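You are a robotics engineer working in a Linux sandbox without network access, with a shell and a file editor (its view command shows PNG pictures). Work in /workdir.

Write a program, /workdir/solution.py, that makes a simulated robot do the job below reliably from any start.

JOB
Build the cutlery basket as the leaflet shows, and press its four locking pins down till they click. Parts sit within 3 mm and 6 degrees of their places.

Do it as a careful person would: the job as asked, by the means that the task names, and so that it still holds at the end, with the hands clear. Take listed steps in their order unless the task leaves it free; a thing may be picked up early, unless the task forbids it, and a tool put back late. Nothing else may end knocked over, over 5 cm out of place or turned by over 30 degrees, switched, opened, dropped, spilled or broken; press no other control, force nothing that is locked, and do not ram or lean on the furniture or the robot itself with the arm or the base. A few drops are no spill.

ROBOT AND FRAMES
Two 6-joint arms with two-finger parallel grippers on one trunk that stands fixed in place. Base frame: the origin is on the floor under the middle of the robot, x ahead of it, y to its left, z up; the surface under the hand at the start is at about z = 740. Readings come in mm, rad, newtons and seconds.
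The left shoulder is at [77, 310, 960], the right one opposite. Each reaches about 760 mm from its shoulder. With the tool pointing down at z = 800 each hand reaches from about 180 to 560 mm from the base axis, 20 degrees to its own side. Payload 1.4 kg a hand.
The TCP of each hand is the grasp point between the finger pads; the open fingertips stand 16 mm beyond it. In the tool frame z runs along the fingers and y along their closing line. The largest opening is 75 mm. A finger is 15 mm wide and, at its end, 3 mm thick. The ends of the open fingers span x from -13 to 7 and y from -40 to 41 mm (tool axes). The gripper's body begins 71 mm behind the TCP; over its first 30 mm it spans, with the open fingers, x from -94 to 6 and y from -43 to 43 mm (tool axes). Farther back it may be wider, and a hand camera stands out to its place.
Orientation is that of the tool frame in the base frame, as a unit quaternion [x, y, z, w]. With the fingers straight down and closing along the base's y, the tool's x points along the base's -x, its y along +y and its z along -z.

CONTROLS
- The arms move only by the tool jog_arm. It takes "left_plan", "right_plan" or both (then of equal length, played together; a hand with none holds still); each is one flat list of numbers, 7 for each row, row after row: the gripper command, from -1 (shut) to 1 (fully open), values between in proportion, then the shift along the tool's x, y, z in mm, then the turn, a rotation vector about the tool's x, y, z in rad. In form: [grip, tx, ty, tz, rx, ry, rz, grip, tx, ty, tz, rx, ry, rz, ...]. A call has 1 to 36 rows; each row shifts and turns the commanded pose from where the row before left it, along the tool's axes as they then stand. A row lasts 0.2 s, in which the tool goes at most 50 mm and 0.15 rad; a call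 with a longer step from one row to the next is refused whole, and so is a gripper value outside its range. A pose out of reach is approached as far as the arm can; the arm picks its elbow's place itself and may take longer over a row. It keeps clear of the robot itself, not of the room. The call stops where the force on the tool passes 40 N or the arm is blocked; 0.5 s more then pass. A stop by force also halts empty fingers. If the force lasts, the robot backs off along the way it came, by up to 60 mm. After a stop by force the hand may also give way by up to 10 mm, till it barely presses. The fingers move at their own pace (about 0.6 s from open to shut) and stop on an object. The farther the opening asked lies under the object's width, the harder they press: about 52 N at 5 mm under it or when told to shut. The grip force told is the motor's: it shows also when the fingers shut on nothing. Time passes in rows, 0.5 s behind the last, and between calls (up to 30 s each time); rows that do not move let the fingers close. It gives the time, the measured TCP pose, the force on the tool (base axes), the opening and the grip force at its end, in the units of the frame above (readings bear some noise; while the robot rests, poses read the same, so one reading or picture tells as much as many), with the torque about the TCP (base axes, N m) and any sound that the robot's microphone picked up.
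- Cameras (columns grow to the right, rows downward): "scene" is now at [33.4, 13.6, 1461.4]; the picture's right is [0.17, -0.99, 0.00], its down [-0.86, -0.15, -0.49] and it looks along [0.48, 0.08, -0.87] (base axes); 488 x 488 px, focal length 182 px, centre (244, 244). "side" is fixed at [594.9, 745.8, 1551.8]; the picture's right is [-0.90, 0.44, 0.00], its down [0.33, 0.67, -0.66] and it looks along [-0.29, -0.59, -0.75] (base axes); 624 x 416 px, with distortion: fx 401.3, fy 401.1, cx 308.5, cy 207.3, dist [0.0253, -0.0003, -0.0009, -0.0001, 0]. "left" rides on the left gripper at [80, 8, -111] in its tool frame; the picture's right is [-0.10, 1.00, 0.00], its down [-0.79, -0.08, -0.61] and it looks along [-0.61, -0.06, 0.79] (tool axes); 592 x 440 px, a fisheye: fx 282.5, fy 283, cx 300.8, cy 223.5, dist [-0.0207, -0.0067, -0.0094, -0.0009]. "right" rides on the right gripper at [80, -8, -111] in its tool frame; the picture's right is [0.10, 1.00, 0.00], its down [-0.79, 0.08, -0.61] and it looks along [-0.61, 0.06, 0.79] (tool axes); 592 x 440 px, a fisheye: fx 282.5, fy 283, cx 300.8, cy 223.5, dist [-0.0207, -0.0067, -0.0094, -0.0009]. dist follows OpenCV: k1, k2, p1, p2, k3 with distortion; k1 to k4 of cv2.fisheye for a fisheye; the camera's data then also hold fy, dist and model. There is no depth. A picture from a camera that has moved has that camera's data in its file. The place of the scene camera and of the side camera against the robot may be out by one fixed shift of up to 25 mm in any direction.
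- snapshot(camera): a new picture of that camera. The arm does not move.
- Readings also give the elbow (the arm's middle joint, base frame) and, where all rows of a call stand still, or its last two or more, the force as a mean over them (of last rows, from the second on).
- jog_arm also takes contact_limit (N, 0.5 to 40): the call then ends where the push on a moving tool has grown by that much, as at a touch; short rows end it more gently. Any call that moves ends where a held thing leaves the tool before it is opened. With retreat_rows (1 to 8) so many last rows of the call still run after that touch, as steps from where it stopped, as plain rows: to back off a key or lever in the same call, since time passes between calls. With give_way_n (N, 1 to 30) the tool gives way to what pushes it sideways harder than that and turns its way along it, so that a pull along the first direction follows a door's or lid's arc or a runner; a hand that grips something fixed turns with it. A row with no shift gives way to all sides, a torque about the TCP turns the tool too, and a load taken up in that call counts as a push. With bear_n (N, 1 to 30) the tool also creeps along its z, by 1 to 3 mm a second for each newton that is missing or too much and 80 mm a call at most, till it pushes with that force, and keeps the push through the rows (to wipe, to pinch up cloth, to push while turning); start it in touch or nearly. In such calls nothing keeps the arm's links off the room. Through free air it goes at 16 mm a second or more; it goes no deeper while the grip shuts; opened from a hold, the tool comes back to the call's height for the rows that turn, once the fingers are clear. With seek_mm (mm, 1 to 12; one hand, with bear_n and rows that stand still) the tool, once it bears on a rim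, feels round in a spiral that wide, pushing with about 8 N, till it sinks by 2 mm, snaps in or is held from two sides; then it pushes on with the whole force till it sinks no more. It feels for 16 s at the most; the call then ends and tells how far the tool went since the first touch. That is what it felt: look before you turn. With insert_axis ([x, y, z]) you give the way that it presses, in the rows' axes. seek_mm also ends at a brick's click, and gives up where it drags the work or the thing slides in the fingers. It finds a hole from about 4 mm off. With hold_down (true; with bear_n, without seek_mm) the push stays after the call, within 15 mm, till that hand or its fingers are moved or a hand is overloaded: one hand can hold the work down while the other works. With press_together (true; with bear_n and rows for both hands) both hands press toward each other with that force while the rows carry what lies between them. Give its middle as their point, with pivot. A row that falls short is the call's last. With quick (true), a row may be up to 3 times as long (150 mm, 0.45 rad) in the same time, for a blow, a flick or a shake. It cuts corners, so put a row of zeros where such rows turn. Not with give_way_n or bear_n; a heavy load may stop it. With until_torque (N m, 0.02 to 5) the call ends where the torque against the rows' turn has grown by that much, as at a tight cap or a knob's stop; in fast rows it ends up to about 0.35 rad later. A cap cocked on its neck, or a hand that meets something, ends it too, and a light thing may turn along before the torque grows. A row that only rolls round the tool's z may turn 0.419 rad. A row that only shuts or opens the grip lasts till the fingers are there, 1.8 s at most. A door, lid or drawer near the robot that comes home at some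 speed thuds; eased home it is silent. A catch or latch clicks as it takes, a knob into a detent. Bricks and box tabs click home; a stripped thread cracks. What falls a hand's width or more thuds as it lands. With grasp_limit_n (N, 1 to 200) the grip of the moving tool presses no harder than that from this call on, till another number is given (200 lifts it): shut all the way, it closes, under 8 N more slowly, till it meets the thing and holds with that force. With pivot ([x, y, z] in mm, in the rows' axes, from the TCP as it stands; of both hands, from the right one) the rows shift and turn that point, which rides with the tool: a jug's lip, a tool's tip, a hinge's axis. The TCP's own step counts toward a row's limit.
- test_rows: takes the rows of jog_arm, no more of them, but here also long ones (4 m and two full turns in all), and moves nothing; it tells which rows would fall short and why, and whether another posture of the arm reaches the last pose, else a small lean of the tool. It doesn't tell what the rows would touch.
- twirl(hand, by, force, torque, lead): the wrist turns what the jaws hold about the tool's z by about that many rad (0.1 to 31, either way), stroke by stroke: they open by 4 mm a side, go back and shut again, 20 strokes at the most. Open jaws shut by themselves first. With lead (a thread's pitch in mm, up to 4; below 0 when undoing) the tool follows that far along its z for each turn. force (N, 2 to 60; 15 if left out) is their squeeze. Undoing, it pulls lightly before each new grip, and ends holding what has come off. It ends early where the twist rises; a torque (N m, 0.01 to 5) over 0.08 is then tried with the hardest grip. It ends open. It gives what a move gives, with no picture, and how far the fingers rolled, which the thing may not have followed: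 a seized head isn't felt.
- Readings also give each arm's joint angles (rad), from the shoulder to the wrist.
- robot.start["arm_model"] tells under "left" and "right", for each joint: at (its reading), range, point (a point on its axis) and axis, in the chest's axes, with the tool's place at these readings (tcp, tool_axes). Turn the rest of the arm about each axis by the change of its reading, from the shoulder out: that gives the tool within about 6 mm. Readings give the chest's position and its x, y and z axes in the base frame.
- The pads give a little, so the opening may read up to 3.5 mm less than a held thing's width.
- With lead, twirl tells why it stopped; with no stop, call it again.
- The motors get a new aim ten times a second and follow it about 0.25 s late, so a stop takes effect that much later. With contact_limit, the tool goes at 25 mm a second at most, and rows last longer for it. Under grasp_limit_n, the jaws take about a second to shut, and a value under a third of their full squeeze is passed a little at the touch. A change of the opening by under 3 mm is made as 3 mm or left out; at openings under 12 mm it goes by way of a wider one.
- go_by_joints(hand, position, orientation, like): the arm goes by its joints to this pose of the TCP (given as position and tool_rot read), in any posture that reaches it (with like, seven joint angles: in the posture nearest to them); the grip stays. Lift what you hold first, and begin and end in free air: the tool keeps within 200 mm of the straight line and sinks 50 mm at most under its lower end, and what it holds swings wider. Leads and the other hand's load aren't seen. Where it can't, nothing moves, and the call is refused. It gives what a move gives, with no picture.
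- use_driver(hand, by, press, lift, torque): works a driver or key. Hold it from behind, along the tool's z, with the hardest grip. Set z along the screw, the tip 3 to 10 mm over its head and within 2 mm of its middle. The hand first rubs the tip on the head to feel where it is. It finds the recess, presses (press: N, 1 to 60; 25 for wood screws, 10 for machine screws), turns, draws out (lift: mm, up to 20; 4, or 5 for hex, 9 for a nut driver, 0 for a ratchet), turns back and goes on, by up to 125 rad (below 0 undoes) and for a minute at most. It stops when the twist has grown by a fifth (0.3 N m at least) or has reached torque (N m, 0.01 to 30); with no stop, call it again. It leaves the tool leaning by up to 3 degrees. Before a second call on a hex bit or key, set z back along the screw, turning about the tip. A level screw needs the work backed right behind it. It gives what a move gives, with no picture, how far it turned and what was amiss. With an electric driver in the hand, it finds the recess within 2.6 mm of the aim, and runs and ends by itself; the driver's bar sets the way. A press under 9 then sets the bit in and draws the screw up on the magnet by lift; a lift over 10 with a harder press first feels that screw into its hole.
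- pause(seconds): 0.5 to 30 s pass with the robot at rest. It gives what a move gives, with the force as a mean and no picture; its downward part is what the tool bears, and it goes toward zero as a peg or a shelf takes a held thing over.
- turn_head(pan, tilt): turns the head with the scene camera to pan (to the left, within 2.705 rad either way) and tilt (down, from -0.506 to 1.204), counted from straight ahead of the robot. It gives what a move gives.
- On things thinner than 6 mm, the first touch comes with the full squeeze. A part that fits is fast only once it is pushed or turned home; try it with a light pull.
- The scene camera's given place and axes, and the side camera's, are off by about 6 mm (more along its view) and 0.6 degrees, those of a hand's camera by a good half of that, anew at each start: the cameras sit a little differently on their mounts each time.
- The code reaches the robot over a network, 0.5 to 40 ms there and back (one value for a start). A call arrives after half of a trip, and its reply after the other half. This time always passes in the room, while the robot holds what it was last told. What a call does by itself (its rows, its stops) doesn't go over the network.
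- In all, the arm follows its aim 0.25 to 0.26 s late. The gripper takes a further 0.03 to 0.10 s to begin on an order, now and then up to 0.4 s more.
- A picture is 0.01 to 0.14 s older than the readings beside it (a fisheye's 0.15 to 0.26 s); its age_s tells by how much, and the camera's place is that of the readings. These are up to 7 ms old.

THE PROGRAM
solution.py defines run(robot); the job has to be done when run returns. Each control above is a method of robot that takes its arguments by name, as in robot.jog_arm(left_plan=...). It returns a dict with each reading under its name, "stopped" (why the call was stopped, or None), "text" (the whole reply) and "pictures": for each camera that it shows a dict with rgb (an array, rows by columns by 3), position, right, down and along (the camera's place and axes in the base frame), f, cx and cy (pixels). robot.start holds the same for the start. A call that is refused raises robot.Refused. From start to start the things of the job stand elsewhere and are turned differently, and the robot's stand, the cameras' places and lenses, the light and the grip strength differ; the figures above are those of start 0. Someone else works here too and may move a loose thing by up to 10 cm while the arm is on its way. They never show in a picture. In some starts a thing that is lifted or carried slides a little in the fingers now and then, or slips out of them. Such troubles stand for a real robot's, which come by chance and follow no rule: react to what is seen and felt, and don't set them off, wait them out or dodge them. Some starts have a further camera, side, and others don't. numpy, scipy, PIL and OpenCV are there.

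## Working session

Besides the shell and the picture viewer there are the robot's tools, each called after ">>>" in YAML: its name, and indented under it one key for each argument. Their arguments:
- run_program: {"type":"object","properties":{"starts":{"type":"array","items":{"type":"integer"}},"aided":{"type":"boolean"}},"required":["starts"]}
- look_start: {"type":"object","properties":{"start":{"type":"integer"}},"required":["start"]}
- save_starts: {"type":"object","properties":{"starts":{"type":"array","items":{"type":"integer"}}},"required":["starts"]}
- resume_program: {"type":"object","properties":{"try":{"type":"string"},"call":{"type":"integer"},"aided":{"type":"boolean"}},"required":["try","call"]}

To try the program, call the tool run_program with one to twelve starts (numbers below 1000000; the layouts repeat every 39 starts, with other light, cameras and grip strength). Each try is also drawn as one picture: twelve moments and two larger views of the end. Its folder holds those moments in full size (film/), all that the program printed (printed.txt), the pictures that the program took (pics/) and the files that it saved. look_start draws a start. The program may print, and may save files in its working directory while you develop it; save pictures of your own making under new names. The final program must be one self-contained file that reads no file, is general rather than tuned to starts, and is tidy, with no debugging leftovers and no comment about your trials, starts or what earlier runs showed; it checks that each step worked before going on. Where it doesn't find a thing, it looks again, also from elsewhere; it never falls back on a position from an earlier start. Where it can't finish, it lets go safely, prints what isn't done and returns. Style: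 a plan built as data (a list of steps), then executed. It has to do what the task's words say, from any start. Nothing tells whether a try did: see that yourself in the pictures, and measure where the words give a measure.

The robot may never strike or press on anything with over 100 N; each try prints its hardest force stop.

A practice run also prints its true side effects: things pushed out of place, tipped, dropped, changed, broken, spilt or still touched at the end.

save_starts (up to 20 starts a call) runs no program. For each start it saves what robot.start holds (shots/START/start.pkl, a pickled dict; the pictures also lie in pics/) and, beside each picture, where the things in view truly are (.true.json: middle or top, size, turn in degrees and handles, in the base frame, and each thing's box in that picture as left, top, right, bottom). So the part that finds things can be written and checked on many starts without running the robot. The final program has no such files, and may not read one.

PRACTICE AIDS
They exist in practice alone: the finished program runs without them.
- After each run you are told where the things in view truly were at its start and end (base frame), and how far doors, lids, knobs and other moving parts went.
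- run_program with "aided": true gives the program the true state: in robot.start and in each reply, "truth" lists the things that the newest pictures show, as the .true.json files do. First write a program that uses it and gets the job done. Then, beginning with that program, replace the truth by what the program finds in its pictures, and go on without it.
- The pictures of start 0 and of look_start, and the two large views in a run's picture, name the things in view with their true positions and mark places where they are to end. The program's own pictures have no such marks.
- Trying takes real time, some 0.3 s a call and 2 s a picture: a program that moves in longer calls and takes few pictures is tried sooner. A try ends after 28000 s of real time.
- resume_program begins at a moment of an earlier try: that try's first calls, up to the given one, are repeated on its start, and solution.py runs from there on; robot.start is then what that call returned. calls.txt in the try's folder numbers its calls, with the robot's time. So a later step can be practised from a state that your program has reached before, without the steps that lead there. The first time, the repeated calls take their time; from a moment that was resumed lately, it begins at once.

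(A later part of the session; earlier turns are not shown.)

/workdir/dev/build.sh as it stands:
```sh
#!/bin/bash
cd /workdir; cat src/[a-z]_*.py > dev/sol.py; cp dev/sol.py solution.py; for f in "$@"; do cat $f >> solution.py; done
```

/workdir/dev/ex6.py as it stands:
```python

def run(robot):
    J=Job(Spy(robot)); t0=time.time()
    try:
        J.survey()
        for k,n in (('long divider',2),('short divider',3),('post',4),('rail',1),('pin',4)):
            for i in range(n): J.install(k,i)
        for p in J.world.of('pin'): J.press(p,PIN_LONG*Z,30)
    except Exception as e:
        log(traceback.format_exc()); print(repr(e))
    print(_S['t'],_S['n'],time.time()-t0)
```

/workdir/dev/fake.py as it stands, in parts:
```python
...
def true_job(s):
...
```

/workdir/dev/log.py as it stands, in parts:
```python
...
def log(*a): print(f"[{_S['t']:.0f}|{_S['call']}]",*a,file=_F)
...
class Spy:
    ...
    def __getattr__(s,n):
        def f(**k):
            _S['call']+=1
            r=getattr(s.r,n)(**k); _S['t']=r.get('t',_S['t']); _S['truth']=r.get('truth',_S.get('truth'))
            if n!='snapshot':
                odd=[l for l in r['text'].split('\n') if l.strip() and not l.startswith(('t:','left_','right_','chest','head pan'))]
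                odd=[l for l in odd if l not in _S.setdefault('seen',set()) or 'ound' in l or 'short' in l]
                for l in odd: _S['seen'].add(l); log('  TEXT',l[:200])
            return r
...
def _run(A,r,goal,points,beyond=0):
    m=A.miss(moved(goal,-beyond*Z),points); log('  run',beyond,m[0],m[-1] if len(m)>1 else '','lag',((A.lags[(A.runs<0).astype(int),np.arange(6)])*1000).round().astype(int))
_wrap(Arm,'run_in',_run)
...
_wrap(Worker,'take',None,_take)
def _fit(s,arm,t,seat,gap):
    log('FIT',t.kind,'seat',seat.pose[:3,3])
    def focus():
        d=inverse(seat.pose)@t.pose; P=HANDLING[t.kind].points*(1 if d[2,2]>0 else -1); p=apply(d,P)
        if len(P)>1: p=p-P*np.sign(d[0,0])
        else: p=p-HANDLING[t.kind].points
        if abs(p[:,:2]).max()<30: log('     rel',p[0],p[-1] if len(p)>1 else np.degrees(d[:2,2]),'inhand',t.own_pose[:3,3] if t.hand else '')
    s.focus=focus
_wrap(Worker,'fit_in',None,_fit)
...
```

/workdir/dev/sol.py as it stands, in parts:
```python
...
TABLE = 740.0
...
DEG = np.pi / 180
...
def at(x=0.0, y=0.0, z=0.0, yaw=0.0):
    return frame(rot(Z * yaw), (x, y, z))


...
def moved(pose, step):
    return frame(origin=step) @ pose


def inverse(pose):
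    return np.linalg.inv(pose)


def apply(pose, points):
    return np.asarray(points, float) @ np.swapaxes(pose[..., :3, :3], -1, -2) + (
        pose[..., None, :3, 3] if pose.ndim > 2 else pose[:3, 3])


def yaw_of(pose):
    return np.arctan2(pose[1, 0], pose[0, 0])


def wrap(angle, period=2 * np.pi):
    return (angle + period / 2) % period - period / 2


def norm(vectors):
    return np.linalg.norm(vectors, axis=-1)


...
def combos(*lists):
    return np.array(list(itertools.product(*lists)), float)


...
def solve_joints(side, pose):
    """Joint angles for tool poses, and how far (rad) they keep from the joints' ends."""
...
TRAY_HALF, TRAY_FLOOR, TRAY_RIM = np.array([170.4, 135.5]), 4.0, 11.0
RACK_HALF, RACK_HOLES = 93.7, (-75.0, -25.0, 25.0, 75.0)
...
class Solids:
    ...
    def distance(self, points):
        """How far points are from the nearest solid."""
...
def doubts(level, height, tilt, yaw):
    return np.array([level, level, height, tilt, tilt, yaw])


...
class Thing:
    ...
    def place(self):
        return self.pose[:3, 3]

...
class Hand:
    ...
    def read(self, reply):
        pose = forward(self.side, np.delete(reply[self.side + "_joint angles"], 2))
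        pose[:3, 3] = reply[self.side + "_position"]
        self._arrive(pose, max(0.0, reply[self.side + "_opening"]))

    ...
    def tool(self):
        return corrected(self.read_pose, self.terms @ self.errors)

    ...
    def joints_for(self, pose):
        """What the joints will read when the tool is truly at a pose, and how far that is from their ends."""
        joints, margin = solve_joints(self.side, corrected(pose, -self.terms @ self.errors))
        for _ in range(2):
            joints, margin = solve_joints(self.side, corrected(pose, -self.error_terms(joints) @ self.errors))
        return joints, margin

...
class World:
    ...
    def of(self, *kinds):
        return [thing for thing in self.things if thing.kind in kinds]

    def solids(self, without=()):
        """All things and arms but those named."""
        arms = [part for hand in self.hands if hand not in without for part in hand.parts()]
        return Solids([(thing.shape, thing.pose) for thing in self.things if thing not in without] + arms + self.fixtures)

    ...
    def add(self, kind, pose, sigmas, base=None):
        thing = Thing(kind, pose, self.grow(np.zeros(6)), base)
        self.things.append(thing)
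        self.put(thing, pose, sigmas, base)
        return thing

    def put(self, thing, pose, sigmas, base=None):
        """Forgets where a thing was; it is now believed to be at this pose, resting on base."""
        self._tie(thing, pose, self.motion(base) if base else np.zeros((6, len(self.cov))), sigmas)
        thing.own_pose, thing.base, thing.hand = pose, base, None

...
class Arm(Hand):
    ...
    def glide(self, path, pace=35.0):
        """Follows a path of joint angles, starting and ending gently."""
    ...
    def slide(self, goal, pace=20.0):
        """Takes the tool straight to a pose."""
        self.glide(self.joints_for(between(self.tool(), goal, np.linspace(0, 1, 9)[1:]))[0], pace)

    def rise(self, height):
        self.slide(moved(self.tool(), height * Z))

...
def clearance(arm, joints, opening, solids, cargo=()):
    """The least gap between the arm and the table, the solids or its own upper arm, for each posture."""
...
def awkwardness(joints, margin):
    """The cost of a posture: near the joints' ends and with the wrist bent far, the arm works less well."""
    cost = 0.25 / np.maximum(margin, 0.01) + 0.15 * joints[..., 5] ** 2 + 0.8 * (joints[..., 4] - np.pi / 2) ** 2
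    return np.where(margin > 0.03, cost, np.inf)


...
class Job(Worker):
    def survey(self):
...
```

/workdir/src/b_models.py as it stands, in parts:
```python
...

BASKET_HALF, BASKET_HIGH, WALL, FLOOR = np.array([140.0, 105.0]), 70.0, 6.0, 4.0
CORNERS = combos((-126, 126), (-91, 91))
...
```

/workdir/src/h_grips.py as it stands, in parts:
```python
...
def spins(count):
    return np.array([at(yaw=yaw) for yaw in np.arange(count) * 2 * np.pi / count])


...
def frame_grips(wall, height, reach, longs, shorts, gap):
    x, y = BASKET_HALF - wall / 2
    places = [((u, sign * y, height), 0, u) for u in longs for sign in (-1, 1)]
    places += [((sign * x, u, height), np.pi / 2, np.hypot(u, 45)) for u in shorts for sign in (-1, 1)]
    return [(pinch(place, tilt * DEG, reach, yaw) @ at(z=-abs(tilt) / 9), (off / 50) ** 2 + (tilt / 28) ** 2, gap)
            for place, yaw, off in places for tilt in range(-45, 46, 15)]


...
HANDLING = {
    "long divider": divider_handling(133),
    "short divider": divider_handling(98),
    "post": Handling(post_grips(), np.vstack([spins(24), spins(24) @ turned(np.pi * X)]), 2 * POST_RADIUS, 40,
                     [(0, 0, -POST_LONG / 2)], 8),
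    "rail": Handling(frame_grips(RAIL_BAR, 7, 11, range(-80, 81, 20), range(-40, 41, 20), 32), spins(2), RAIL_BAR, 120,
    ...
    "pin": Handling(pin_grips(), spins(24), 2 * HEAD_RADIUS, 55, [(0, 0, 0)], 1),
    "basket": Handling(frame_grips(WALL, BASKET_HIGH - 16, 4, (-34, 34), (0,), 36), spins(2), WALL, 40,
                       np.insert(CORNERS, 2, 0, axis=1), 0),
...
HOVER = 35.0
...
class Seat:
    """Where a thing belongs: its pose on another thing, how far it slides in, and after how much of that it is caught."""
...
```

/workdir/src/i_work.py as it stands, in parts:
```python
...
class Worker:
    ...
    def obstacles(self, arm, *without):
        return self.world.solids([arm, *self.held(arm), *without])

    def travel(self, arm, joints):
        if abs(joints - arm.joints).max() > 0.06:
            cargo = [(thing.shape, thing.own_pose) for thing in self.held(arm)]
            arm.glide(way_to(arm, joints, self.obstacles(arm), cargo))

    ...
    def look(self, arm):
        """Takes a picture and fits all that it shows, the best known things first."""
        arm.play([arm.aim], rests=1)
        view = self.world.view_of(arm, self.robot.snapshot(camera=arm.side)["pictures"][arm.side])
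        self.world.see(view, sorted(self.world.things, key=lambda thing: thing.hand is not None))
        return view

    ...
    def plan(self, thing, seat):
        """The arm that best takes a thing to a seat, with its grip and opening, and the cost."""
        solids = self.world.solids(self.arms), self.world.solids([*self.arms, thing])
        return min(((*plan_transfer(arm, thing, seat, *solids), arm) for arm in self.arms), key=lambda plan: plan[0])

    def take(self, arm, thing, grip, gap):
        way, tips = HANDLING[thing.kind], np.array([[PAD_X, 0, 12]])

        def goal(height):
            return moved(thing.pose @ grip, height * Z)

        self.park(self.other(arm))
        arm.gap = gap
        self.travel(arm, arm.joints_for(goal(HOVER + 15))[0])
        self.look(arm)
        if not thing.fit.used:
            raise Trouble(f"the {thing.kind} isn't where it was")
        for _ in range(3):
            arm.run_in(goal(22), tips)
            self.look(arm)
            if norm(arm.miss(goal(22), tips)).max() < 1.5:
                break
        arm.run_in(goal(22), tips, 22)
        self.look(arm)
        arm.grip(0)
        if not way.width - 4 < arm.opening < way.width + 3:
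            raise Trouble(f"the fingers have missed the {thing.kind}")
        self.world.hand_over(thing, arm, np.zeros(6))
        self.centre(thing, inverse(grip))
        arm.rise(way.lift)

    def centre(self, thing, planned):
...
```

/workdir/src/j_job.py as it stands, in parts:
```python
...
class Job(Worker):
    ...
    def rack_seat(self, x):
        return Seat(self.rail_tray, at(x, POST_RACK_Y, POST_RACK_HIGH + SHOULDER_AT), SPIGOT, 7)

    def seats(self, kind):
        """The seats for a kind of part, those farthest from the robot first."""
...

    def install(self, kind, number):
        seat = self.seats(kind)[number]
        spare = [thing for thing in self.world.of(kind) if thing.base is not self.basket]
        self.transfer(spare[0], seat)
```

```bash
cd /workdir; python3 - <<'E'
p='src/h_grips.py'; s=open(p).read()
s+='''

def reach_costs(arm, way, poses, height):
    """For each of some poses of a thing and each grip, the cost of the easiest turn; obstacles are left out."""
    tools = poses[:, None, None] @ way.turns[::2 if len(way.turns) > 2 else 1] @ way.grips[:, None]
    return np.max([awkwardness(*solve_joints(arm.side, moved(tools, z * Z))) for z in (0, height)], 0).min(-1)


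'''
open(p,'w').write(s)
p='src/i_work.py'; s=open(p).read()
s=s.replace('''        arm.rise(way.lift)
''','''        self.lift(arm, thing, way.lift)

    def lift(self, arm, thing, height):
        """Goes up, and a little aside where something overhangs."""
        shifts = np.array([(0, 0, 0), (8, 0, 0), (16, 0, 0), (-8, 0, 0), (0, 8, 0), (0, -8, 0)])
        heights = np.append(np.linspace(5, 35, 7), np.linspace(36, height, 6))[:, None]
        paths, _ = arm.joints_for(moved(arm.tool(), heights * Z + np.clip(heights / 20 - 0.75, 0, 1) * shifts[:, None]))
        gaps = clearance(arm, paths[:, 6:], arm.opening, self.obstacles(arm), [(thing.shape, thing.own_pose)]).min(1)
        arm.glide(paths[(np.minimum(gaps, 12) - 0.1 * norm(shifts)).argmax()], 20)

    def set_down(self, arm, thing, pose, gap):
        """Puts the held thing down on the table, without much care for its place."""
        way = HANDLING[thing.kind]
        goals = pose @ way.turns @ inverse(thing.own_pose)
        goal = goals[awkwardness(*arm.joints_for(moved(goals, HOVER * Z))).argmin()]
        self.travel(arm, arm.joints_for(moved(goal, HOVER * Z))[0])
        self.look(arm)
        goal = pose @ way.turns @ inverse(thing.own_pose)
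        goal = goal[norm(goal[:, :3, 3] - arm.tool()[:3, 3]).argmin()]
        arm.slide(moved(goal, -3 * Z), 8)
        landed = at(*thing.place[:2], TABLE, yaw_of(thing.pose))
        arm.grip(gap)
        self.world.put(thing, landed, doubts(5, 0.2, 0.0005, 0.03))
        arm.rise(HOVER + 15)
        self.look(arm)
''')
open(p,'w').write(s)
p='src/j_job.py'; s=open(p).read()
s=s.replace('''    def install(''','''    def building_sites(self):
        """Places for the basket, the handiest first; None stands for where it is."""
        basket = self.basket
        front = min(apply(tray.pose, np.insert(combos((-1, 1), (-1, 1)) * TRAY_HALF, 2, 0, axis=1))[:, 0].min()
                    for tray in self.world.of("rail tray", "divider tray"))
        sites = np.array([at(x, y, TABLE, yaw) for x, y, yaw in combos(
            np.arange(320, 560, 15), basket.place[1] + np.arange(-75, 76, 15), np.arange(-60, 120, 15) * DEG)])
        rim = apply(sites, basket.shape.edges[np.isclose(basket.shape.edges[:, 2], 0.7), :3][::2] + 6 * Z)
        sites, rim = (each[rim[..., 0].min(1) > max(front - 10, 225)] for each in (sites, rim))
        sites = sites[self.world.solids([*self.arms, basket]).distance(rim).min(1) > 12]
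        sites = np.vstack([[basket.pose], sites[np.argsort(sites[:, 0, 3])][:250]])
        costs = 1.0 + norm(sites[:, :3, 3] - basket.place) / 200 + abs(wrap(np.arctan2(sites[:, 1, 0], sites[:, 0, 0]) - yaw_of(basket.pose), np.pi))
        costs[0] = -1.0
        for kind in ("long divider", "short divider", "rail", "pin"):
            way, starts = HANDLING[kind], np.array([thing.pose for thing in self.world.of(kind)])
            picks = [way.costs + reach_costs(arm, way, starts, way.lift).max(0) for arm in self.arms]
            for seat in self.seats(kind):
                costs += np.min([(pick + reach_costs(arm, way, sites @ seat.offset, seat.depth + HOVER)).min(1)
                                 for arm, pick in zip(self.arms, picks) if pick.min() < np.inf], 0)
        return [(costs[i], sites[i] if i else None) for i in np.argsort(costs)[:8]]

    def bring_basket(self):
        for _, site in self.building_sites():
            if site is None:
                return
            cost, grip, gap, arm = self.plan(self.basket, Seat(None, site))
            if grip is not None:
                self.take(arm, self.basket, grip, gap)
                self.set_down(arm, self.basket, site, gap)
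                return

    def install(''')
open(p,'w').write(s)
E
dev/build.sh; cd dev; python3 - <<'E'
from ds import *
from fake import *
for s in range(39):
    try: J=true_job(s)
    except Exception as e: print(s,e); continue
    w=J.world
    for p in w.of('post'): w.things.remove(p)
    for x in RACK_HOLES: w.add('post',J.rack_seat(x).pose,np.ones(6))
    t0=time.time(); S=J.building_sites(); c,P=S[0]; t1=time.time()-t0
    o=f"{s} {J.basket.place[:2].round()} {np.degrees(yaw_of(J.basket.pose)):.0f} -> {c:.1f} "
    if P is not None:
        c,g,gap,arm=J.plan(J.basket,Seat(None,P))
        o+=f"{P[:2,3].round()} {np.degrees(yaw_of(P)):.0f} b{c:.1f}{arm.side[0]}"; J.basket.own_pose=P
    for k,n in (('long divider',2),('short divider',3),('post',4),('rail',1),('pin',4)):
        o+=' |'
        for i in range(n):
            if len(w.of(k))<=i: continue
            seat=J.seats(k)[i]; th=w.of(k)[i]; c,g,gap,arm=J.plan(th,seat)
            o+=f" {c:.1f}"+('' if g is None else f"/{np.degrees(np.arccos(-g[2,2])):.0f}"); th.own_pose=seat.pose
    print(o,round(t1,1))
E
```

```text
0 [445.  51.] 177 -> 16.9 [380.  21.] 0 b1.8l | 1.6/15 1.5/15 | 1.9/15 1.7/15 1.6/15 | 2.6/15 3.8/40 2.3/0 2.7/15 | 4.1/0 | 2.3/30 3.7/50 1.7/10 1.9/20 1.6
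1 [491. -43.] 170 -> 17.5 [395. -43.] 0 b1.8r | 2.0/15 1.7/15 | 2.7/30 1.7/15 1.6/15 | 2.6/15 3.2/30 2.3/0 2.6/15 | 3.7/15 | 2.2/20 3.0/40 1.7/10 1.8/20 0.7
2 [359.  27.] -168 -> 15.7  | 1.8/0 1.5/0 | 2.2/0 1.7/0 1.6/0 | 3.5/15 4.0/40 2.2/0 2.7/0 | 6.4/30 | 4.3/50 3.6/50 1.6/10 2.9/20 0.7
3 [ 537. -112.] 3 -> 19.5 [425. -37.] 0 b1.8r | 2.2/15 1.8/15 | 3.5/30 1.9/15 1.6/15 | 2.9/30 3.6/40 2.5/0 2.7/15 | 4.1/15 | 2.2/30 3.7/50 1.7/20 1.9/20 1.0
4 [386.  82.] -175 -> 16.4  | 1.6/15 1.5/15 | 1.8/15 1.6/15 1.5/15 | 3.1/30 3.4/40 2.4/0 3.0/15 | 5.1/0 | 3.1/40 4.3/50 1.7/20 2.1/30 1.1
5 [358.  14.] -171 -> 15.3  | 1.8/15 1.6/0 | 2.6/0 1.7/0 1.6/0 | 3.9/15 3.9/30 2.2/0 2.7/0 | 6.4/30 | 4.4/30 3.7/50 1.6/10 2.4/20 0.7
6 [466. -46.] 4 -> 17.3 [365. -16.] 90 b2.1r | 1.7/15 1.6/15 | 1.9/15 1.6/15 1.5/15 | 2.4/15 3.1/30 2.3/0 2.6/15 | 2.8/0 | 1.8/20 3.0/40 1.7/10 1.9/20 0.9
7 [509.  66.] -88 -> 17.1 [395.  21.] 90 b1.9l | 1.8/15 1.6/15 | 1.9/15 1.6/15 1.5/15 | 2.6/15 3.8/40 2.5/0 2.9/15 | 3.3/0 | 1.9/20 3.7/50 1.7/20 2.1/30 1.2
8 [351.  47.] 77 -> 15.5  | 1.7/0 1.5/0 | 1.5/15 1.5/15 1.9/0 | 2.9/30 2.4/0 3.1/30 2.3/0 | 3.3/0 | 3.6/50 1.8/20 2.6/30 1.7/10 1.5
9 [601. -28.] -96 -> 21.0 [455. -28.] 90 b2.3r | 2.7/30 1.9/15 | 3.6/30 2.3/15 1.7/15 | 2.7/15 3.9/40 2.7/15 3.0/30 | 3.5/15 | 2.1/30 3.7/50 1.8/20 2.2/30 0.6
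10 [472. -76.] -90 -> 17.9 [395. -61.] 90 b1.9r | 2.2/15 1.8/15 | 3.0/30 1.9/15 1.7/15 | 2.4/15 2.9/30 2.4/15 2.6/15 | 2.9/0 | 1.8/20 2.8/40 1.8/20 1.9/20 1.1
11 [532.  37.] -75 -> 20.7 [455.   7.] 90 b2.1l | 2.7/30 1.8/15 | 2.6/30 1.8/15 1.7/15 | 2.9/30 4.7/50 2.7/15 3.0/30 | inf | 2.1/30 4.5/60 1.8/20 2.3/30 0.7
12 [407.  78.] -87 -> 16.3  | 1.8/15 1.6/0 | 1.7/15 1.6/15 1.5/15 | 2.7/15 2.8/30 2.3/0 3.1/30 | 3.5/15 | 2.6/30 3.5/50 1.7/20 2.8/40 1.2
13 [378.  70.] 176 -> 15.7  | 1.5/0 1.6/0 | 2.2/0 1.7/0 1.6/0 | 5.5/40 2.7/15 2.9/15 2.2/0 | 6.4/30 | 3.1/40 2.6/30 2.3/30 1.7/10 0.7
14 [387. -67.] 3 -> 15.8  | 2.8/30 1.8/15 | 3.2/30 1.8/15 1.6/15 | 2.5/15 3.0/30 2.3/15 2.4/0 | 3.6/15 | 2.1/20 3.1/40 1.7/10 1.7/20 1.1
15 [493.  15.] -1 -> 19.3 [410.  15.] 90 b2.4l | 1.9/15 1.7/15 | 2.0/15 1.7/15 1.6/15 | 2.7/15 4.0/40 2.5/0 2.9/15 | 5.0/15 | 2.0/20 3.7/50 1.7/20 2.1/30 1.1
16 [ 484. -115.] 157 -> 22.4 [425. -85.] 90 b2.4r | 2.8/30 2.0/15 | 4.9/45 2.6/30 1.8/15 | 2.3/15 2.9/30 2.4/15 2.7/30 | 3.1/0 | 1.9/20 2.8/40 1.9/20 2.2/30 1.1
17 [ 405. -125.] -90 -> 18.1 [365. -95.] 0 b1.9r | 2.3/15 1.9/15 | 3.1/30 1.8/15 1.6/15 | 2.3/15 2.8/30 2.5/15 2.4/0 | 3.2/0 | 1.9/20 2.3/30 1.7/10 1.7/20 0.7
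18 [ 565. -124.] 87 -> 21.4 [410. -94.] 90 b2.0r | 2.7/30 2.0/15 | 5.0/45 2.6/30 1.8/15 | 2.3/15 2.7/30 2.4/15 2.6/15 | 2.9/0 | 1.8/20 2.8/40 1.9/20 2.1/30 1.1
19 [387.  89.] -174 -> 17.3  | 1.6/0 1.4/0 | 1.8/15 1.7/0 1.6/0 | 8.0/30 2.8/30 2.3/0 2.9/15 | 9.0/30 | 4.9/50 3.5/50 1.7/10 2.2/30 0.9
20 [404. -81.] -95 -> 16.4 [335. -36.] 90 b2.0r | 1.7/15 1.6/15 | 2.8/15 1.9/0 1.6/0 | 3.7/0 3.2/30 2.8/15 2.1/0 | 2.6/0 | 1.9/10 2.8/30 1.8/20 1.7/10 0.7
21 [ 467. -112.] 169 -> 17.8 [395. -52.] 0 b1.7r | 2.2/15 1.7/15 | 2.7/30 1.8/15 1.6/15 | 2.4/15 3.0/30 2.4/15 2.4/15 | 3.7/15 | 2.1/20 2.9/40 1.7/10 1.8/20 1.3
22 [438. -66.] 16 -> 16.6 [350.  -6.] 90 b2.1r | 1.7/15 1.6/15 | 1.9/15 1.7/15 1.6/15 | 2.4/15 3.0/30 2.4/0 2.7/15 | 2.8/0 | 1.8/20 2.9/40 1.7/10 1.9/20 1.1
23 [510. -54.] -76 -> 23.0 [470. -24.] 90 b2.1r | 3.0/30 2.1/15 | 3.6/30 2.5/30 1.8/15 | 2.7/30 4.4/50 2.6/15 2.9/30 | 3.5/15 | 2.1/30 4.4/50 1.9/20 2.4/30 0.7
24 [464. -16.] 95 -> 15.9 [365. -16.] 90 b2.2r | 1.7/15 1.6/15 | 1.9/15 1.7/15 1.5/15 | 2.5/15 3.1/30 2.3/0 2.6/15 | 2.8/0 | 1.8/20 3.0/40 1.7/10 1.9/20 1.1
25 [464. -55.] 18 -> 18.3 [395. -40.] 90 b2.0r | 1.9/15 1.7/15 | 2.7/30 1.8/15 1.6/15 | 2.3/15 3.0/30 2.4/15 2.6/15 | 2.9/0 | 1.8/20 2.9/40 1.8/20 2.0/20 1.1
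26 [536.  44.] -89 -> 21.8 [470.  14.] 90 b2.1l | 2.8/30 1.9/15 | 2.7/30 2.0/15 1.7/15 | 2.9/30 4.9/50 2.9/15 3.2/30 | 3.6/15 | 2.3/30 4.6/60 1.8/20 2.7/40 0.5
27 [462.  34.] 7 -> 18.2 [395.  19.] 90 b2.3l | 1.8/15 1.6/15 | 1.9/15 1.7/15 1.5/15 | 2.5/15 3.6/40 2.5/15 2.8/30 | 3.2/0 | 1.9/20 3.7/50 1.7/20 2.1/30 1.1
28 [509. -43.] -84 -> 17.2 [395.  17.] 90 b2.0r | 1.8/15 1.6/15 | 1.9/15 1.7/15 1.5/15 | 2.6/15 3.7/40 2.5/0 2.9/30 | 3.2/0 | 1.9/20 3.7/50 1.7/20 2.1/30 1.0
29 [391. 108.] 173 -> 18.5 [365.  33.] 0 b1.7l | 1.6/15 1.5/0 | 1.8/15 1.7/15 1.6/15 | 4.8/15 3.2/40 2.2/0 2.8/0 | 8.7/30 | 4.7/30 3.7/50 1.6/10 1.9/20 0.8
30 [530.  90.] -84 -> 18.9 [410.  60.] 90 b1.9l | 1.8/15 1.7/15 | 1.8/15 1.6/15 1.5/15 | 2.7/15 4.6/50 2.6/15 3.1/30 | 5.3/15 | 2.1/30 4.6/60 1.7/20 2.6/40 1.0
31 [357. -19.] 91 -> 13.6  | 1.7/15 1.5/15 | 1.9/15 1.7/15 1.5/15 | 2.5/15 3.1/30 2.3/0 2.6/15 | 2.7/0 | 1.9/20 3.2/40 1.7/10 1.8/20 1.3
32 [388.  33.] 92 -> 14.7  | 1.7/15 1.6/15 | 1.8/15 1.6/15 1.5/15 | 2.6/15 3.9/40 2.3/0 2.8/15 | 3.0/0 | 2.0/20 3.9/50 1.7/20 2.1/30 1.3
33 [395.  -1.] -87 -> 15.8 [335.  -1.] 90 b2.1l | 1.6/15 1.5/15 | 2.5/15 1.8/0 1.6/0 | 2.4/0 3.2/30 3.0/0 2.2/0 | 2.8/0 | 2.0/20 3.2/40 1.9/20 1.7/10 1.3
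34 [491. -58.] -93 -> 17.4 [395. -43.] 90 b1.9r | 2.0/15 1.7/15 | 2.7/30 1.8/15 1.6/15 | 2.4/15 3.0/30 2.5/15 2.8/30 | 3.0/0 | 1.8/20 2.9/40 1.8/20 2.0/20 0.9
35 [ 572. -105.] 87 -> 20.6 [395. -90.] 90 b2.0r | 2.6/30 1.8/15 | 4.8/45 2.6/30 1.7/15 | 2.4/15 2.8/30 2.5/15 2.6/15 | 2.9/0 | 1.8/20 2.8/30 1.8/20 1.9/20 1.2
36 [361.  -1.] -16 -> 14.6  | 1.5/15 1.6/15 | 2.1/15 1.8/15 1.6/15 | 3.5/30 2.5/15 2.6/15 2.5/0 | 6.3/0 | 3.6/40 1.8/20 1.9/20 2.1/10 0.9
37 [498. -62.] -82 -> 18.2 [410. -32.] 90 b2.0r | 2.1/15 1.7/15 | 2.6/30 1.8/15 1.6/15 | 2.4/15 3.4/40 2.5/15 2.8/30 | 3.0/0 | 1.8/20 3.2/40 1.8/20 2.0/20 0.9
38 [386. -84.] -76 -> 15.3 [335. -39.] 90 b2.0r | 1.7/15 1.6/15 | 2.8/15 2.0/0 1.7/0 | 2.4/15 2.9/30 2.7/15 2.2/0 | 2.6/0 | 1.8/20 2.5/30 1.8/20 1.7/10 1.4
```

```bash
cd /workdir; python3 - <<'E'
p='dev/log.py'; s=open(p).read()
s=s.replace('''        if abs(p[:,:2]).max()<30: log('     rel',p[0],p[-1] if len(p)>1 else np.degrees(d[:2,2]),'inhand',t.own_pose[:3,3] if t.hand else '')
''','''        if abs(p[:,:2]).max()<30: log('     rel',p[0],p[-1] if len(p)>1 else np.degrees(d[:2,2]),'inhand',t.own_pose[:3,3] if t.hand else '',_true(s,t))
''')
s=s.replace("def _fit(s,arm",'''def _true(s,t):
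    tr=_S.get('truth') or []; b=[x for x in tr if x['name']=='cutlery basket']; c=[x for x in tr if x['name'].endswith(t.kind)]
    if not b or not c: return ''
    mid={'post':0,'pin':49,'rail':7}.get(t.kind,38); est=apply(t.pose,mid*Z)-apply(s.basket.pose,35*Z)
    c=min(c,key=lambda x:norm(np.array(x['centre'])-b[0]['centre']-est))
    return f"true-est {np.array(c['centre'])-b[0]['centre']-est} tilt {c['tilt']}"
def _fit(s,arm''')
open(p,'w').write(s)
p='dev/ex6.py'; s=open(p).read()
s=s.replace("        J.survey()\n","        J.survey(); J.bring_basket()\n")
open(p,'w').write(s)
E
dev/build.sh dev/log.py dev/ex6.py
```

```text
(no output)
```

>>> run_program:
  starts: [38,77]
  aided: true

```text
start 38: the program ran to its end; ended at 75 s after 43 calls; force stops 0; side effects: basket base is still touched; picture: runs/013_start38/film.png
truly, at the start (base frame, mm): cutlery basket middle [386.0, -84.0, 775.0], turned -76.0 degrees; long divider middle [406.0, 225.0, 782.0], turned 5.0 degrees; long divider middle [410.0, 180.0, 782.0], turned 5.0 degrees; short divider middle [395.0, 359.0, 782.0], turned 5.0 degrees; short divider middle [398.0, 314.0, 782.0], turned 5.0 degrees; short divider middle [402.0, 269.0, 782.0], turned 5.0 degrees; top rail middle [373.0, -431.0, 751.0], turned 0.0 degrees; corner post middle [298.0, -404.0, 784.0], turned -90.0 degrees; corner post middle [348.0, -404.0, 784.0], turned -90.0 degrees; corner post middle [398.0, -404.0, 784.0], turned -90.0 degrees; corner post middle [448.0, -405.0, 784.0], turned -90.0 degrees; locking pin middle [299.0, -456.0, 797.0], turned -90.0 degrees; locking pin middle [348.0, -458.0, 797.0], turned -90.0 degrees; locking pin middle [398.0, -457.0, 797.0], turned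 -90.0 degrees; locking pin middle [448.0, -459.0, 797.0], turned -90.0 degrees; divider tray middle [402.0, 269.0, 752.0], turned -85.0 degrees
truly, at the end (base frame, mm): cutlery basket middle [390.0, -87.0, 775.0], turned -77.0 degrees; long divider middle [406.0, 225.0, 782.0], turned 5.0 degrees; long divider middle [410.0, 180.0, 782.0], turned 5.0 degrees; short divider middle [395.0, 359.0, 782.0], turned 5.0 degrees; short divider middle [398.0, 314.0, 782.0], turned 5.0 degrees; short divider middle [402.0, 269.0, 782.0], turned 5.0 degrees; top rail middle [373.0, -431.0, 751.0], turned 0.0 degrees; corner post middle [298.0, -404.0, 784.0], turned -90.0 degrees; corner post middle [348.0, -404.0, 784.0], turned -90.0 degrees; corner post middle [398.0, -404.0, 784.0], turned -90.0 degrees; corner post middle [448.0, -405.0, 784.0], turned -90.0 degrees; locking pin middle [299.0, -456.0, 797.0], turned -90.0 degrees; locking pin middle [348.0, -458.0, 797.0], turned -90.0 degrees; locking pin middle [398.0, -457.0, 797.0], turned -90.0 degrees; locking pin middle [448.0, -459.0, 797.0], turned -90.0 degrees; rail tray middle [373.0, -431.0, 762.0], turned -90.0 degrees
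Trouble('the fingers have missed the basket')
74.6 12 104.41109251976013

start 77: the program ran to its end; ended at 68 s after 37 calls; force stops 0; side effects: basket base is still touched; picture: runs/013_start77/film.png
truly, at the start (base frame, mm): cutlery basket middle [386.0, -84.0, 775.0], turned -76.0 degrees; long divider middle [406.0, 225.0, 782.0], turned 5.0 degrees; long divider middle [410.0, 180.0, 782.0], turned 5.0 degrees; short divider middle [395.0, 359.0, 782.0], turned 5.0 degrees; short divider middle [398.0, 314.0, 782.0], turned 5.0 degrees; short divider middle [402.0, 269.0, 782.0], turned 5.0 degrees; top rail middle [373.0, -431.0, 751.0], turned 0.0 degrees; corner post middle [298.0, -404.0, 784.0], turned -90.0 degrees; corner post middle [348.0, -404.0, 784.0], turned -90.0 degrees; corner post middle [398.0, -404.0, 784.0], turned -90.0 degrees; corner post middle [448.0, -405.0, 784.0], turned -90.0 degrees; locking pin middle [299.0, -456.0, 797.0], turned -90.0 degrees; locking pin middle [348.0, -458.0, 797.0], turned -90.0 degrees; locking pin middle [398.0, -457.0, 797.0], turned -90.0 degrees; locking pin middle [448.0, -459.0, 797.0], turned -90.0 degrees; rail tray middle [373.0, -431.0, 762.0], turned -90.0 degrees
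truly, at the end (base frame, mm): cutlery basket middle [390.0, -86.0, 775.0], turned -78.0 degrees; long divider middle [406.0, 225.0, 782.0], turned 5.0 degrees; long divider middle [410.0, 180.0, 782.0], turned 5.0 degrees; short divider middle [395.0, 359.0, 782.0], turned 5.0 degrees; short divider middle [398.0, 314.0, 782.0], turned 5.0 degrees; short divider middle [402.0, 269.0, 782.0], turned 5.0 degrees; top rail middle [373.0, -431.0, 751.0], turned 0.0 degrees; corner post middle [298.0, -404.0, 784.0], turned -90.0 degrees; corner post middle [348.0, -404.0, 784.0], turned -90.0 degrees; corner post middle [398.0, -404.0, 784.0], turned -90.0 degrees; corner post middle [448.0, -405.0, 784.0], turned -90.0 degrees; locking pin middle [299.0, -456.0, 797.0], turned -90.0 degrees; locking pin middle [348.0, -458.0, 797.0], turned -90.0 degrees; locking pin middle [398.0, -457.0, 797.0], turned -90.0 degrees; locking pin middle [448.0, -459.0, 797.0], turned -90.0 degrees; rail tray middle [373.0, -431.0, 762.0], turned -90.0 degrees
Trouble('the fingers have missed the basket')
67.8 10 91.18583798408508
```

```bash
cd /workdir/runs; cut -c1-250 013_start38/log.txt; tail -22 013_start77/log.txt | cut -c1-250
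```

```text
[5|3]   TEXT left joints allow a turn about the tool's z of: [2.094, -2.094]
[8|4]   TEXT right joints allow a turn about the tool's z of: [3.316, -1.047]
[9|6]   v1 r 
[12|7]   TEXT right joints allow a turn about the tool's z of: [3.665, -0.698]
[13|9]   v2 r 
[16|10]   TEXT right joints allow a turn about the tool's z of: [3.491, -0.698]
[17|12]   v3 r 
[21|15]   v4 r 
[29|16]   TEXT right joints allow a turn about the tool's z of: [2.094, -2.094]
[33|18]   TEXT left joints allow a turn about the tool's z of: [3.142, -1.222]
[34|20]   v5 l 
[36|21]   TEXT left joints allow a turn about the tool's z of: [3.491, -0.698]
[37|23]   v6 l 
[40|24]   TEXT left joints allow a turn about the tool's z of: [4.014, -0.349]
[41|26]   v7 l 
[41|26] TAKE basket right at [385.6 -84.3 740. ] tool z [0.0, 0.0, -1.0] grip [-137.    3.   58.] 36 q [ 0.2  0.7  1.6  0.8  1.6 -0. ]
[58|30]   v8 r ba:332/0.72(1.9) lo:24/0.95(1.7) le:30/0.97(2.5)
[60|31]   run 0 [ 0.9 -1.2  0.6]  lag [  8  22   8  -7  13 -13]
[61|33]   v9 r ba:244/0.71
[64|34]   run 0 [0.5 1.3 2.2]  lag [  8  15   9  -8   8 -11]
[64|36]   v10 r ba:237/0.68
[67|37]   run 0 [-1.5 -1.3 -2. ]  lag [ 7 22  8 -3  9 -8]
[68|39]   v11 r ba:249/0.70
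[72|40]   run 22 [ 0.2 -0.3 -0.5]  lag [ 7 22  8 -3  9 -8]
[73|42]   v12 r ba:203/0.63
[75|43]   grip 0 10.3 58.8
[75|43] Traceback (most recent call last):
  File "solution.py", line 1882, in run
    J.survey(); J.bring_basket()
                ~~~~~~~~~~~~~~^^
  File "solution.py", line 1802, in bring_basket
    self.take(arm, self.basket, grip, gap)
    ~~~~~~~~~^^^^^^^^^^^^^^^^^^^^^^^^^^^^^
  File "solution.py", line 1831, in g
    r=f(s,*a,**k)
  File "solution.py", line 1587, in take
    raise Trouble(f"the fingers have missed the {thing.kind}")
<run_path>.Trouble: the fingers have missed the basket

[40|24]   TEXT left joints allow a turn about the tool's z of: [4.014, -0.349]
[41|26]   v7 l 
[41|26] TAKE basket right at [384.7 -85.4 740. ] tool z [0.0, -0.0, -1.0] grip [-137.    3.   58.] 36 q [ 0.2  0.7  1.6  0.8  1.6 -0. ]
[58|30]   v8 r ba:326/0.68(2.5) lo:21/0.95(1.8) le:23/0.97(2.4)
[60|31]   run 0 [ 0.1 -0.7 -0.4]  lag [  8  23  13 -12  13 -10]
[61|33]   v9 r ba:222/0.64
[65|34]   run 22 [0.2 0.5 0.7]  lag [  8  23  13 -12  13 -10]
[66|36]   v10 r ba:180/0.59
[68|37]   grip 0 10.1 59.5
[68|37] Traceback (most recent call last):
  File "solution.py", line 1882, in run
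    J.survey(); J.bring_basket()
                ~~~~~~~~~~~~~~^^
  File "solution.py", line 1802, in bring_basket
    self.take(arm, self.basket, grip, gap)
    ~~~~~~~~~^^^^^^^^^^^^^^^^^^^^^^^^^^^^^
  File "solution.py", line 1831, in g
    r=f(s,*a,**k)
  File "solution.py", line 1587, in take
    raise Trouble(f"the fingers have missed the {thing.kind}")
<run_path>.Trouble: the fingers have missed the basket
```

```bash
cd /workdir; python3 - <<'E'
p='src/h_grips.py'; s=open(p).read()
s=s.replace("frame_grips(WALL, BASKET_HIGH - 16, 4, (-34, 34), (0,), 36), spins(2), WALL, 40","frame_grips(RIBBED_WALL, BASKET_HIGH - 16, 4, (-34, 34), (0,), 36), spins(2), RIBBED_WALL, 40")
open(p,'w').write(s)
p='src/b_models.py'; s=open(p).read()
s=s.replace("BASKET_HALF, BASKET_HIGH, WALL, FLOOR = np.array([140.0, 105.0]), 70.0, 6.0, 4.0","BASKET_HALF, BASKET_HIGH, FLOOR = np.array([140.0, 105.0]), 70.0, 4.0\nWALL, RIBBED_WALL = 6.0, 12.0")
open(p,'w').write(s)
p='dev/log.py'; s=open(p).read()
s=s.replace("'chest','head pan'","'chest','head pan','left joints allow','right joints allow'")
s=s.replace("""'lag',((A.lags[(A.runs<0).astype(int),np.arange(6)])*1000).round().astype(int))""","""'lag',((A.lags[(A.runs<0).astype(int),np.arange(6)])*1000).round().astype(int),'err',(1000*(A.joints_for(moved(goal,-beyond*Z))[0]-A.joints)).round().astype(int),'run',(-1000*A.runs).round().astype(int))""")
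open(p,'w').write(s)
E
dev/build.sh dev/log.py dev/ex6.py
```

```text
(no output)
```

>>> run_program:
  starts: [38,77]
  aided: true

```text
start 38: the program ran to its end; ended at 262 s after 167 calls; force stops 0; side effects: none; picture: runs/014_start38/film.png
truly, at the start (base frame, mm): cutlery basket middle [386.0, -84.0, 775.0], turned -76.0 degrees; long divider middle [406.0, 225.0, 782.0], turned 5.0 degrees; long divider middle [410.0, 180.0, 782.0], turned 5.0 degrees; short divider middle [395.0, 359.0, 782.0], turned 5.0 degrees; short divider middle [398.0, 314.0, 782.0], turned 5.0 degrees; short divider middle [402.0, 269.0, 782.0], turned 5.0 degrees; top rail middle [373.0, -431.0, 751.0], turned 0.0 degrees; corner post middle [298.0, -404.0, 784.0], turned -90.0 degrees; corner post middle [348.0, -404.0, 784.0], turned -90.0 degrees; corner post middle [398.0, -404.0, 784.0], turned -90.0 degrees; corner post middle [448.0, -405.0, 784.0], turned -90.0 degrees; locking pin middle [299.0, -456.0, 797.0], turned -90.0 degrees; locking pin middle [348.0, -458.0, 797.0], turned -90.0 degrees; locking pin middle [398.0, -457.0, 797.0], turned -90.0 degrees; locking pin middle [448.0, -459.0, 797.0], turned -90.0 degrees; divider tray middle [402.0, 269.0, 752.0], turned -85.0 degrees
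truly, at the end (base frame, mm): cutlery basket middle [331.0, -38.0, 775.0], turned -90.0 degrees; long divider middle [365.0, -38.0, 783.0], turned -90.0 degrees; long divider middle [299.0, -39.0, 783.0], turned -90.0 degrees; short divider middle [395.0, 359.0, 782.0], turned 5.0 degrees; short divider middle [398.0, 314.0, 782.0], turned 5.0 degrees; short divider middle [399.0, 268.0, 782.0], turned 5.0 degrees; top rail middle [373.0, -431.0, 751.0], turned 0.0 degrees; corner post middle [298.0, -404.0, 784.0], turned -90.0 degrees; corner post middle [348.0, -404.0, 784.0], turned -90.0 degrees; corner post middle [398.0, -404.0, 784.0], turned -90.0 degrees; corner post middle [448.0, -405.0, 784.0], turned -90.0 degrees; locking pin middle [299.0, -456.0, 797.0], turned -90.0 degrees; locking pin middle [348.0, -458.0, 797.0], turned -90.0 degrees; locking pin middle [398.0, -457.0, 797.0], turned -90.0 degrees; locking pin middle [448.0, -459.0, 797.0], turned -90.0 degrees; divider tray middle [402.0, 269.0, 752.0], turned -85.0 degrees
Trouble('the left arm was stopped: stopped in row 7 (left hand): the held thing left the tool; the commanded pose is now the measured one')
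262.1 48 459.81881165504456

start 77: the program ran to its end; ended at 1143 s after 784 calls; force stops 0; side effects: none; picture: runs/014_start77/film.png
truly, at the start (base frame, mm): cutlery basket middle [386.0, -84.0, 775.0], turned -76.0 degrees; long divider middle [406.0, 225.0, 782.0], turned 5.0 degrees; long divider middle [410.0, 180.0, 782.0], turned 5.0 degrees; short divider middle [395.0, 359.0, 782.0], turned 5.0 degrees; short divider middle [398.0, 314.0, 782.0], turned 5.0 degrees; short divider middle [402.0, 269.0, 782.0], turned 5.0 degrees; top rail middle [373.0, -431.0, 751.0], turned 0.0 degrees; corner post middle [298.0, -404.0, 784.0], turned -90.0 degrees; corner post middle [348.0, -404.0, 784.0], turned -90.0 degrees; corner post middle [398.0, -404.0, 784.0], turned -90.0 degrees; corner post middle [448.0, -405.0, 784.0], turned -90.0 degrees; locking pin middle [299.0, -456.0, 797.0], turned -90.0 degrees; locking pin middle [348.0, -458.0, 797.0], turned -90.0 degrees; locking pin middle [398.0, -457.0, 797.0], turned -90.0 degrees; locking pin middle [448.0, -459.0, 797.0], turned -90.0 degrees; rail tray middle [373.0, -431.0, 762.0], turned -90.0 degrees
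truly, at the end (base frame, mm): cutlery basket middle [336.0, -37.0, 775.0], turned -90.0 degrees; long divider middle [369.0, -37.0, 783.0], turned -90.0 degrees; long divider middle [303.0, -37.0, 783.0], turned -90.0 degrees; short divider middle [336.0, -104.0, 783.0], turned 0.0 degrees; short divider middle [336.0, -37.0, 783.0], turned 0.0 degrees; short divider middle [335.0, 30.0, 783.0], turned 0.0 degrees; top rail middle [335.0, -37.0, 862.0], turned 90.0 degrees; corner post middle [426.0, 90.0, 832.0], turned 27.0 degrees; corner post middle [427.0, -163.0, 832.0], turned -5.0 degrees; corner post middle [244.0, 89.0, 832.0], turned 1.0 degrees; corner post middle [245.0, -163.0, 832.0], turned -107.0 degrees; locking pin middle [427.0, 89.0, 863.0], turned -60.0 degrees; locking pin middle [427.0, -163.0, 836.0], turned -45.0 degrees; locking pin middle [245.0, 89.0, 857.0], turned 0.0 degrees; locking pin middle [245.0, -163.0, 835.0], turned -29.0 degrees; rail tray middle [373.0, -431.0, 762.0], turned -90.0 degrees
1143.2 227 2626.68856215477
```

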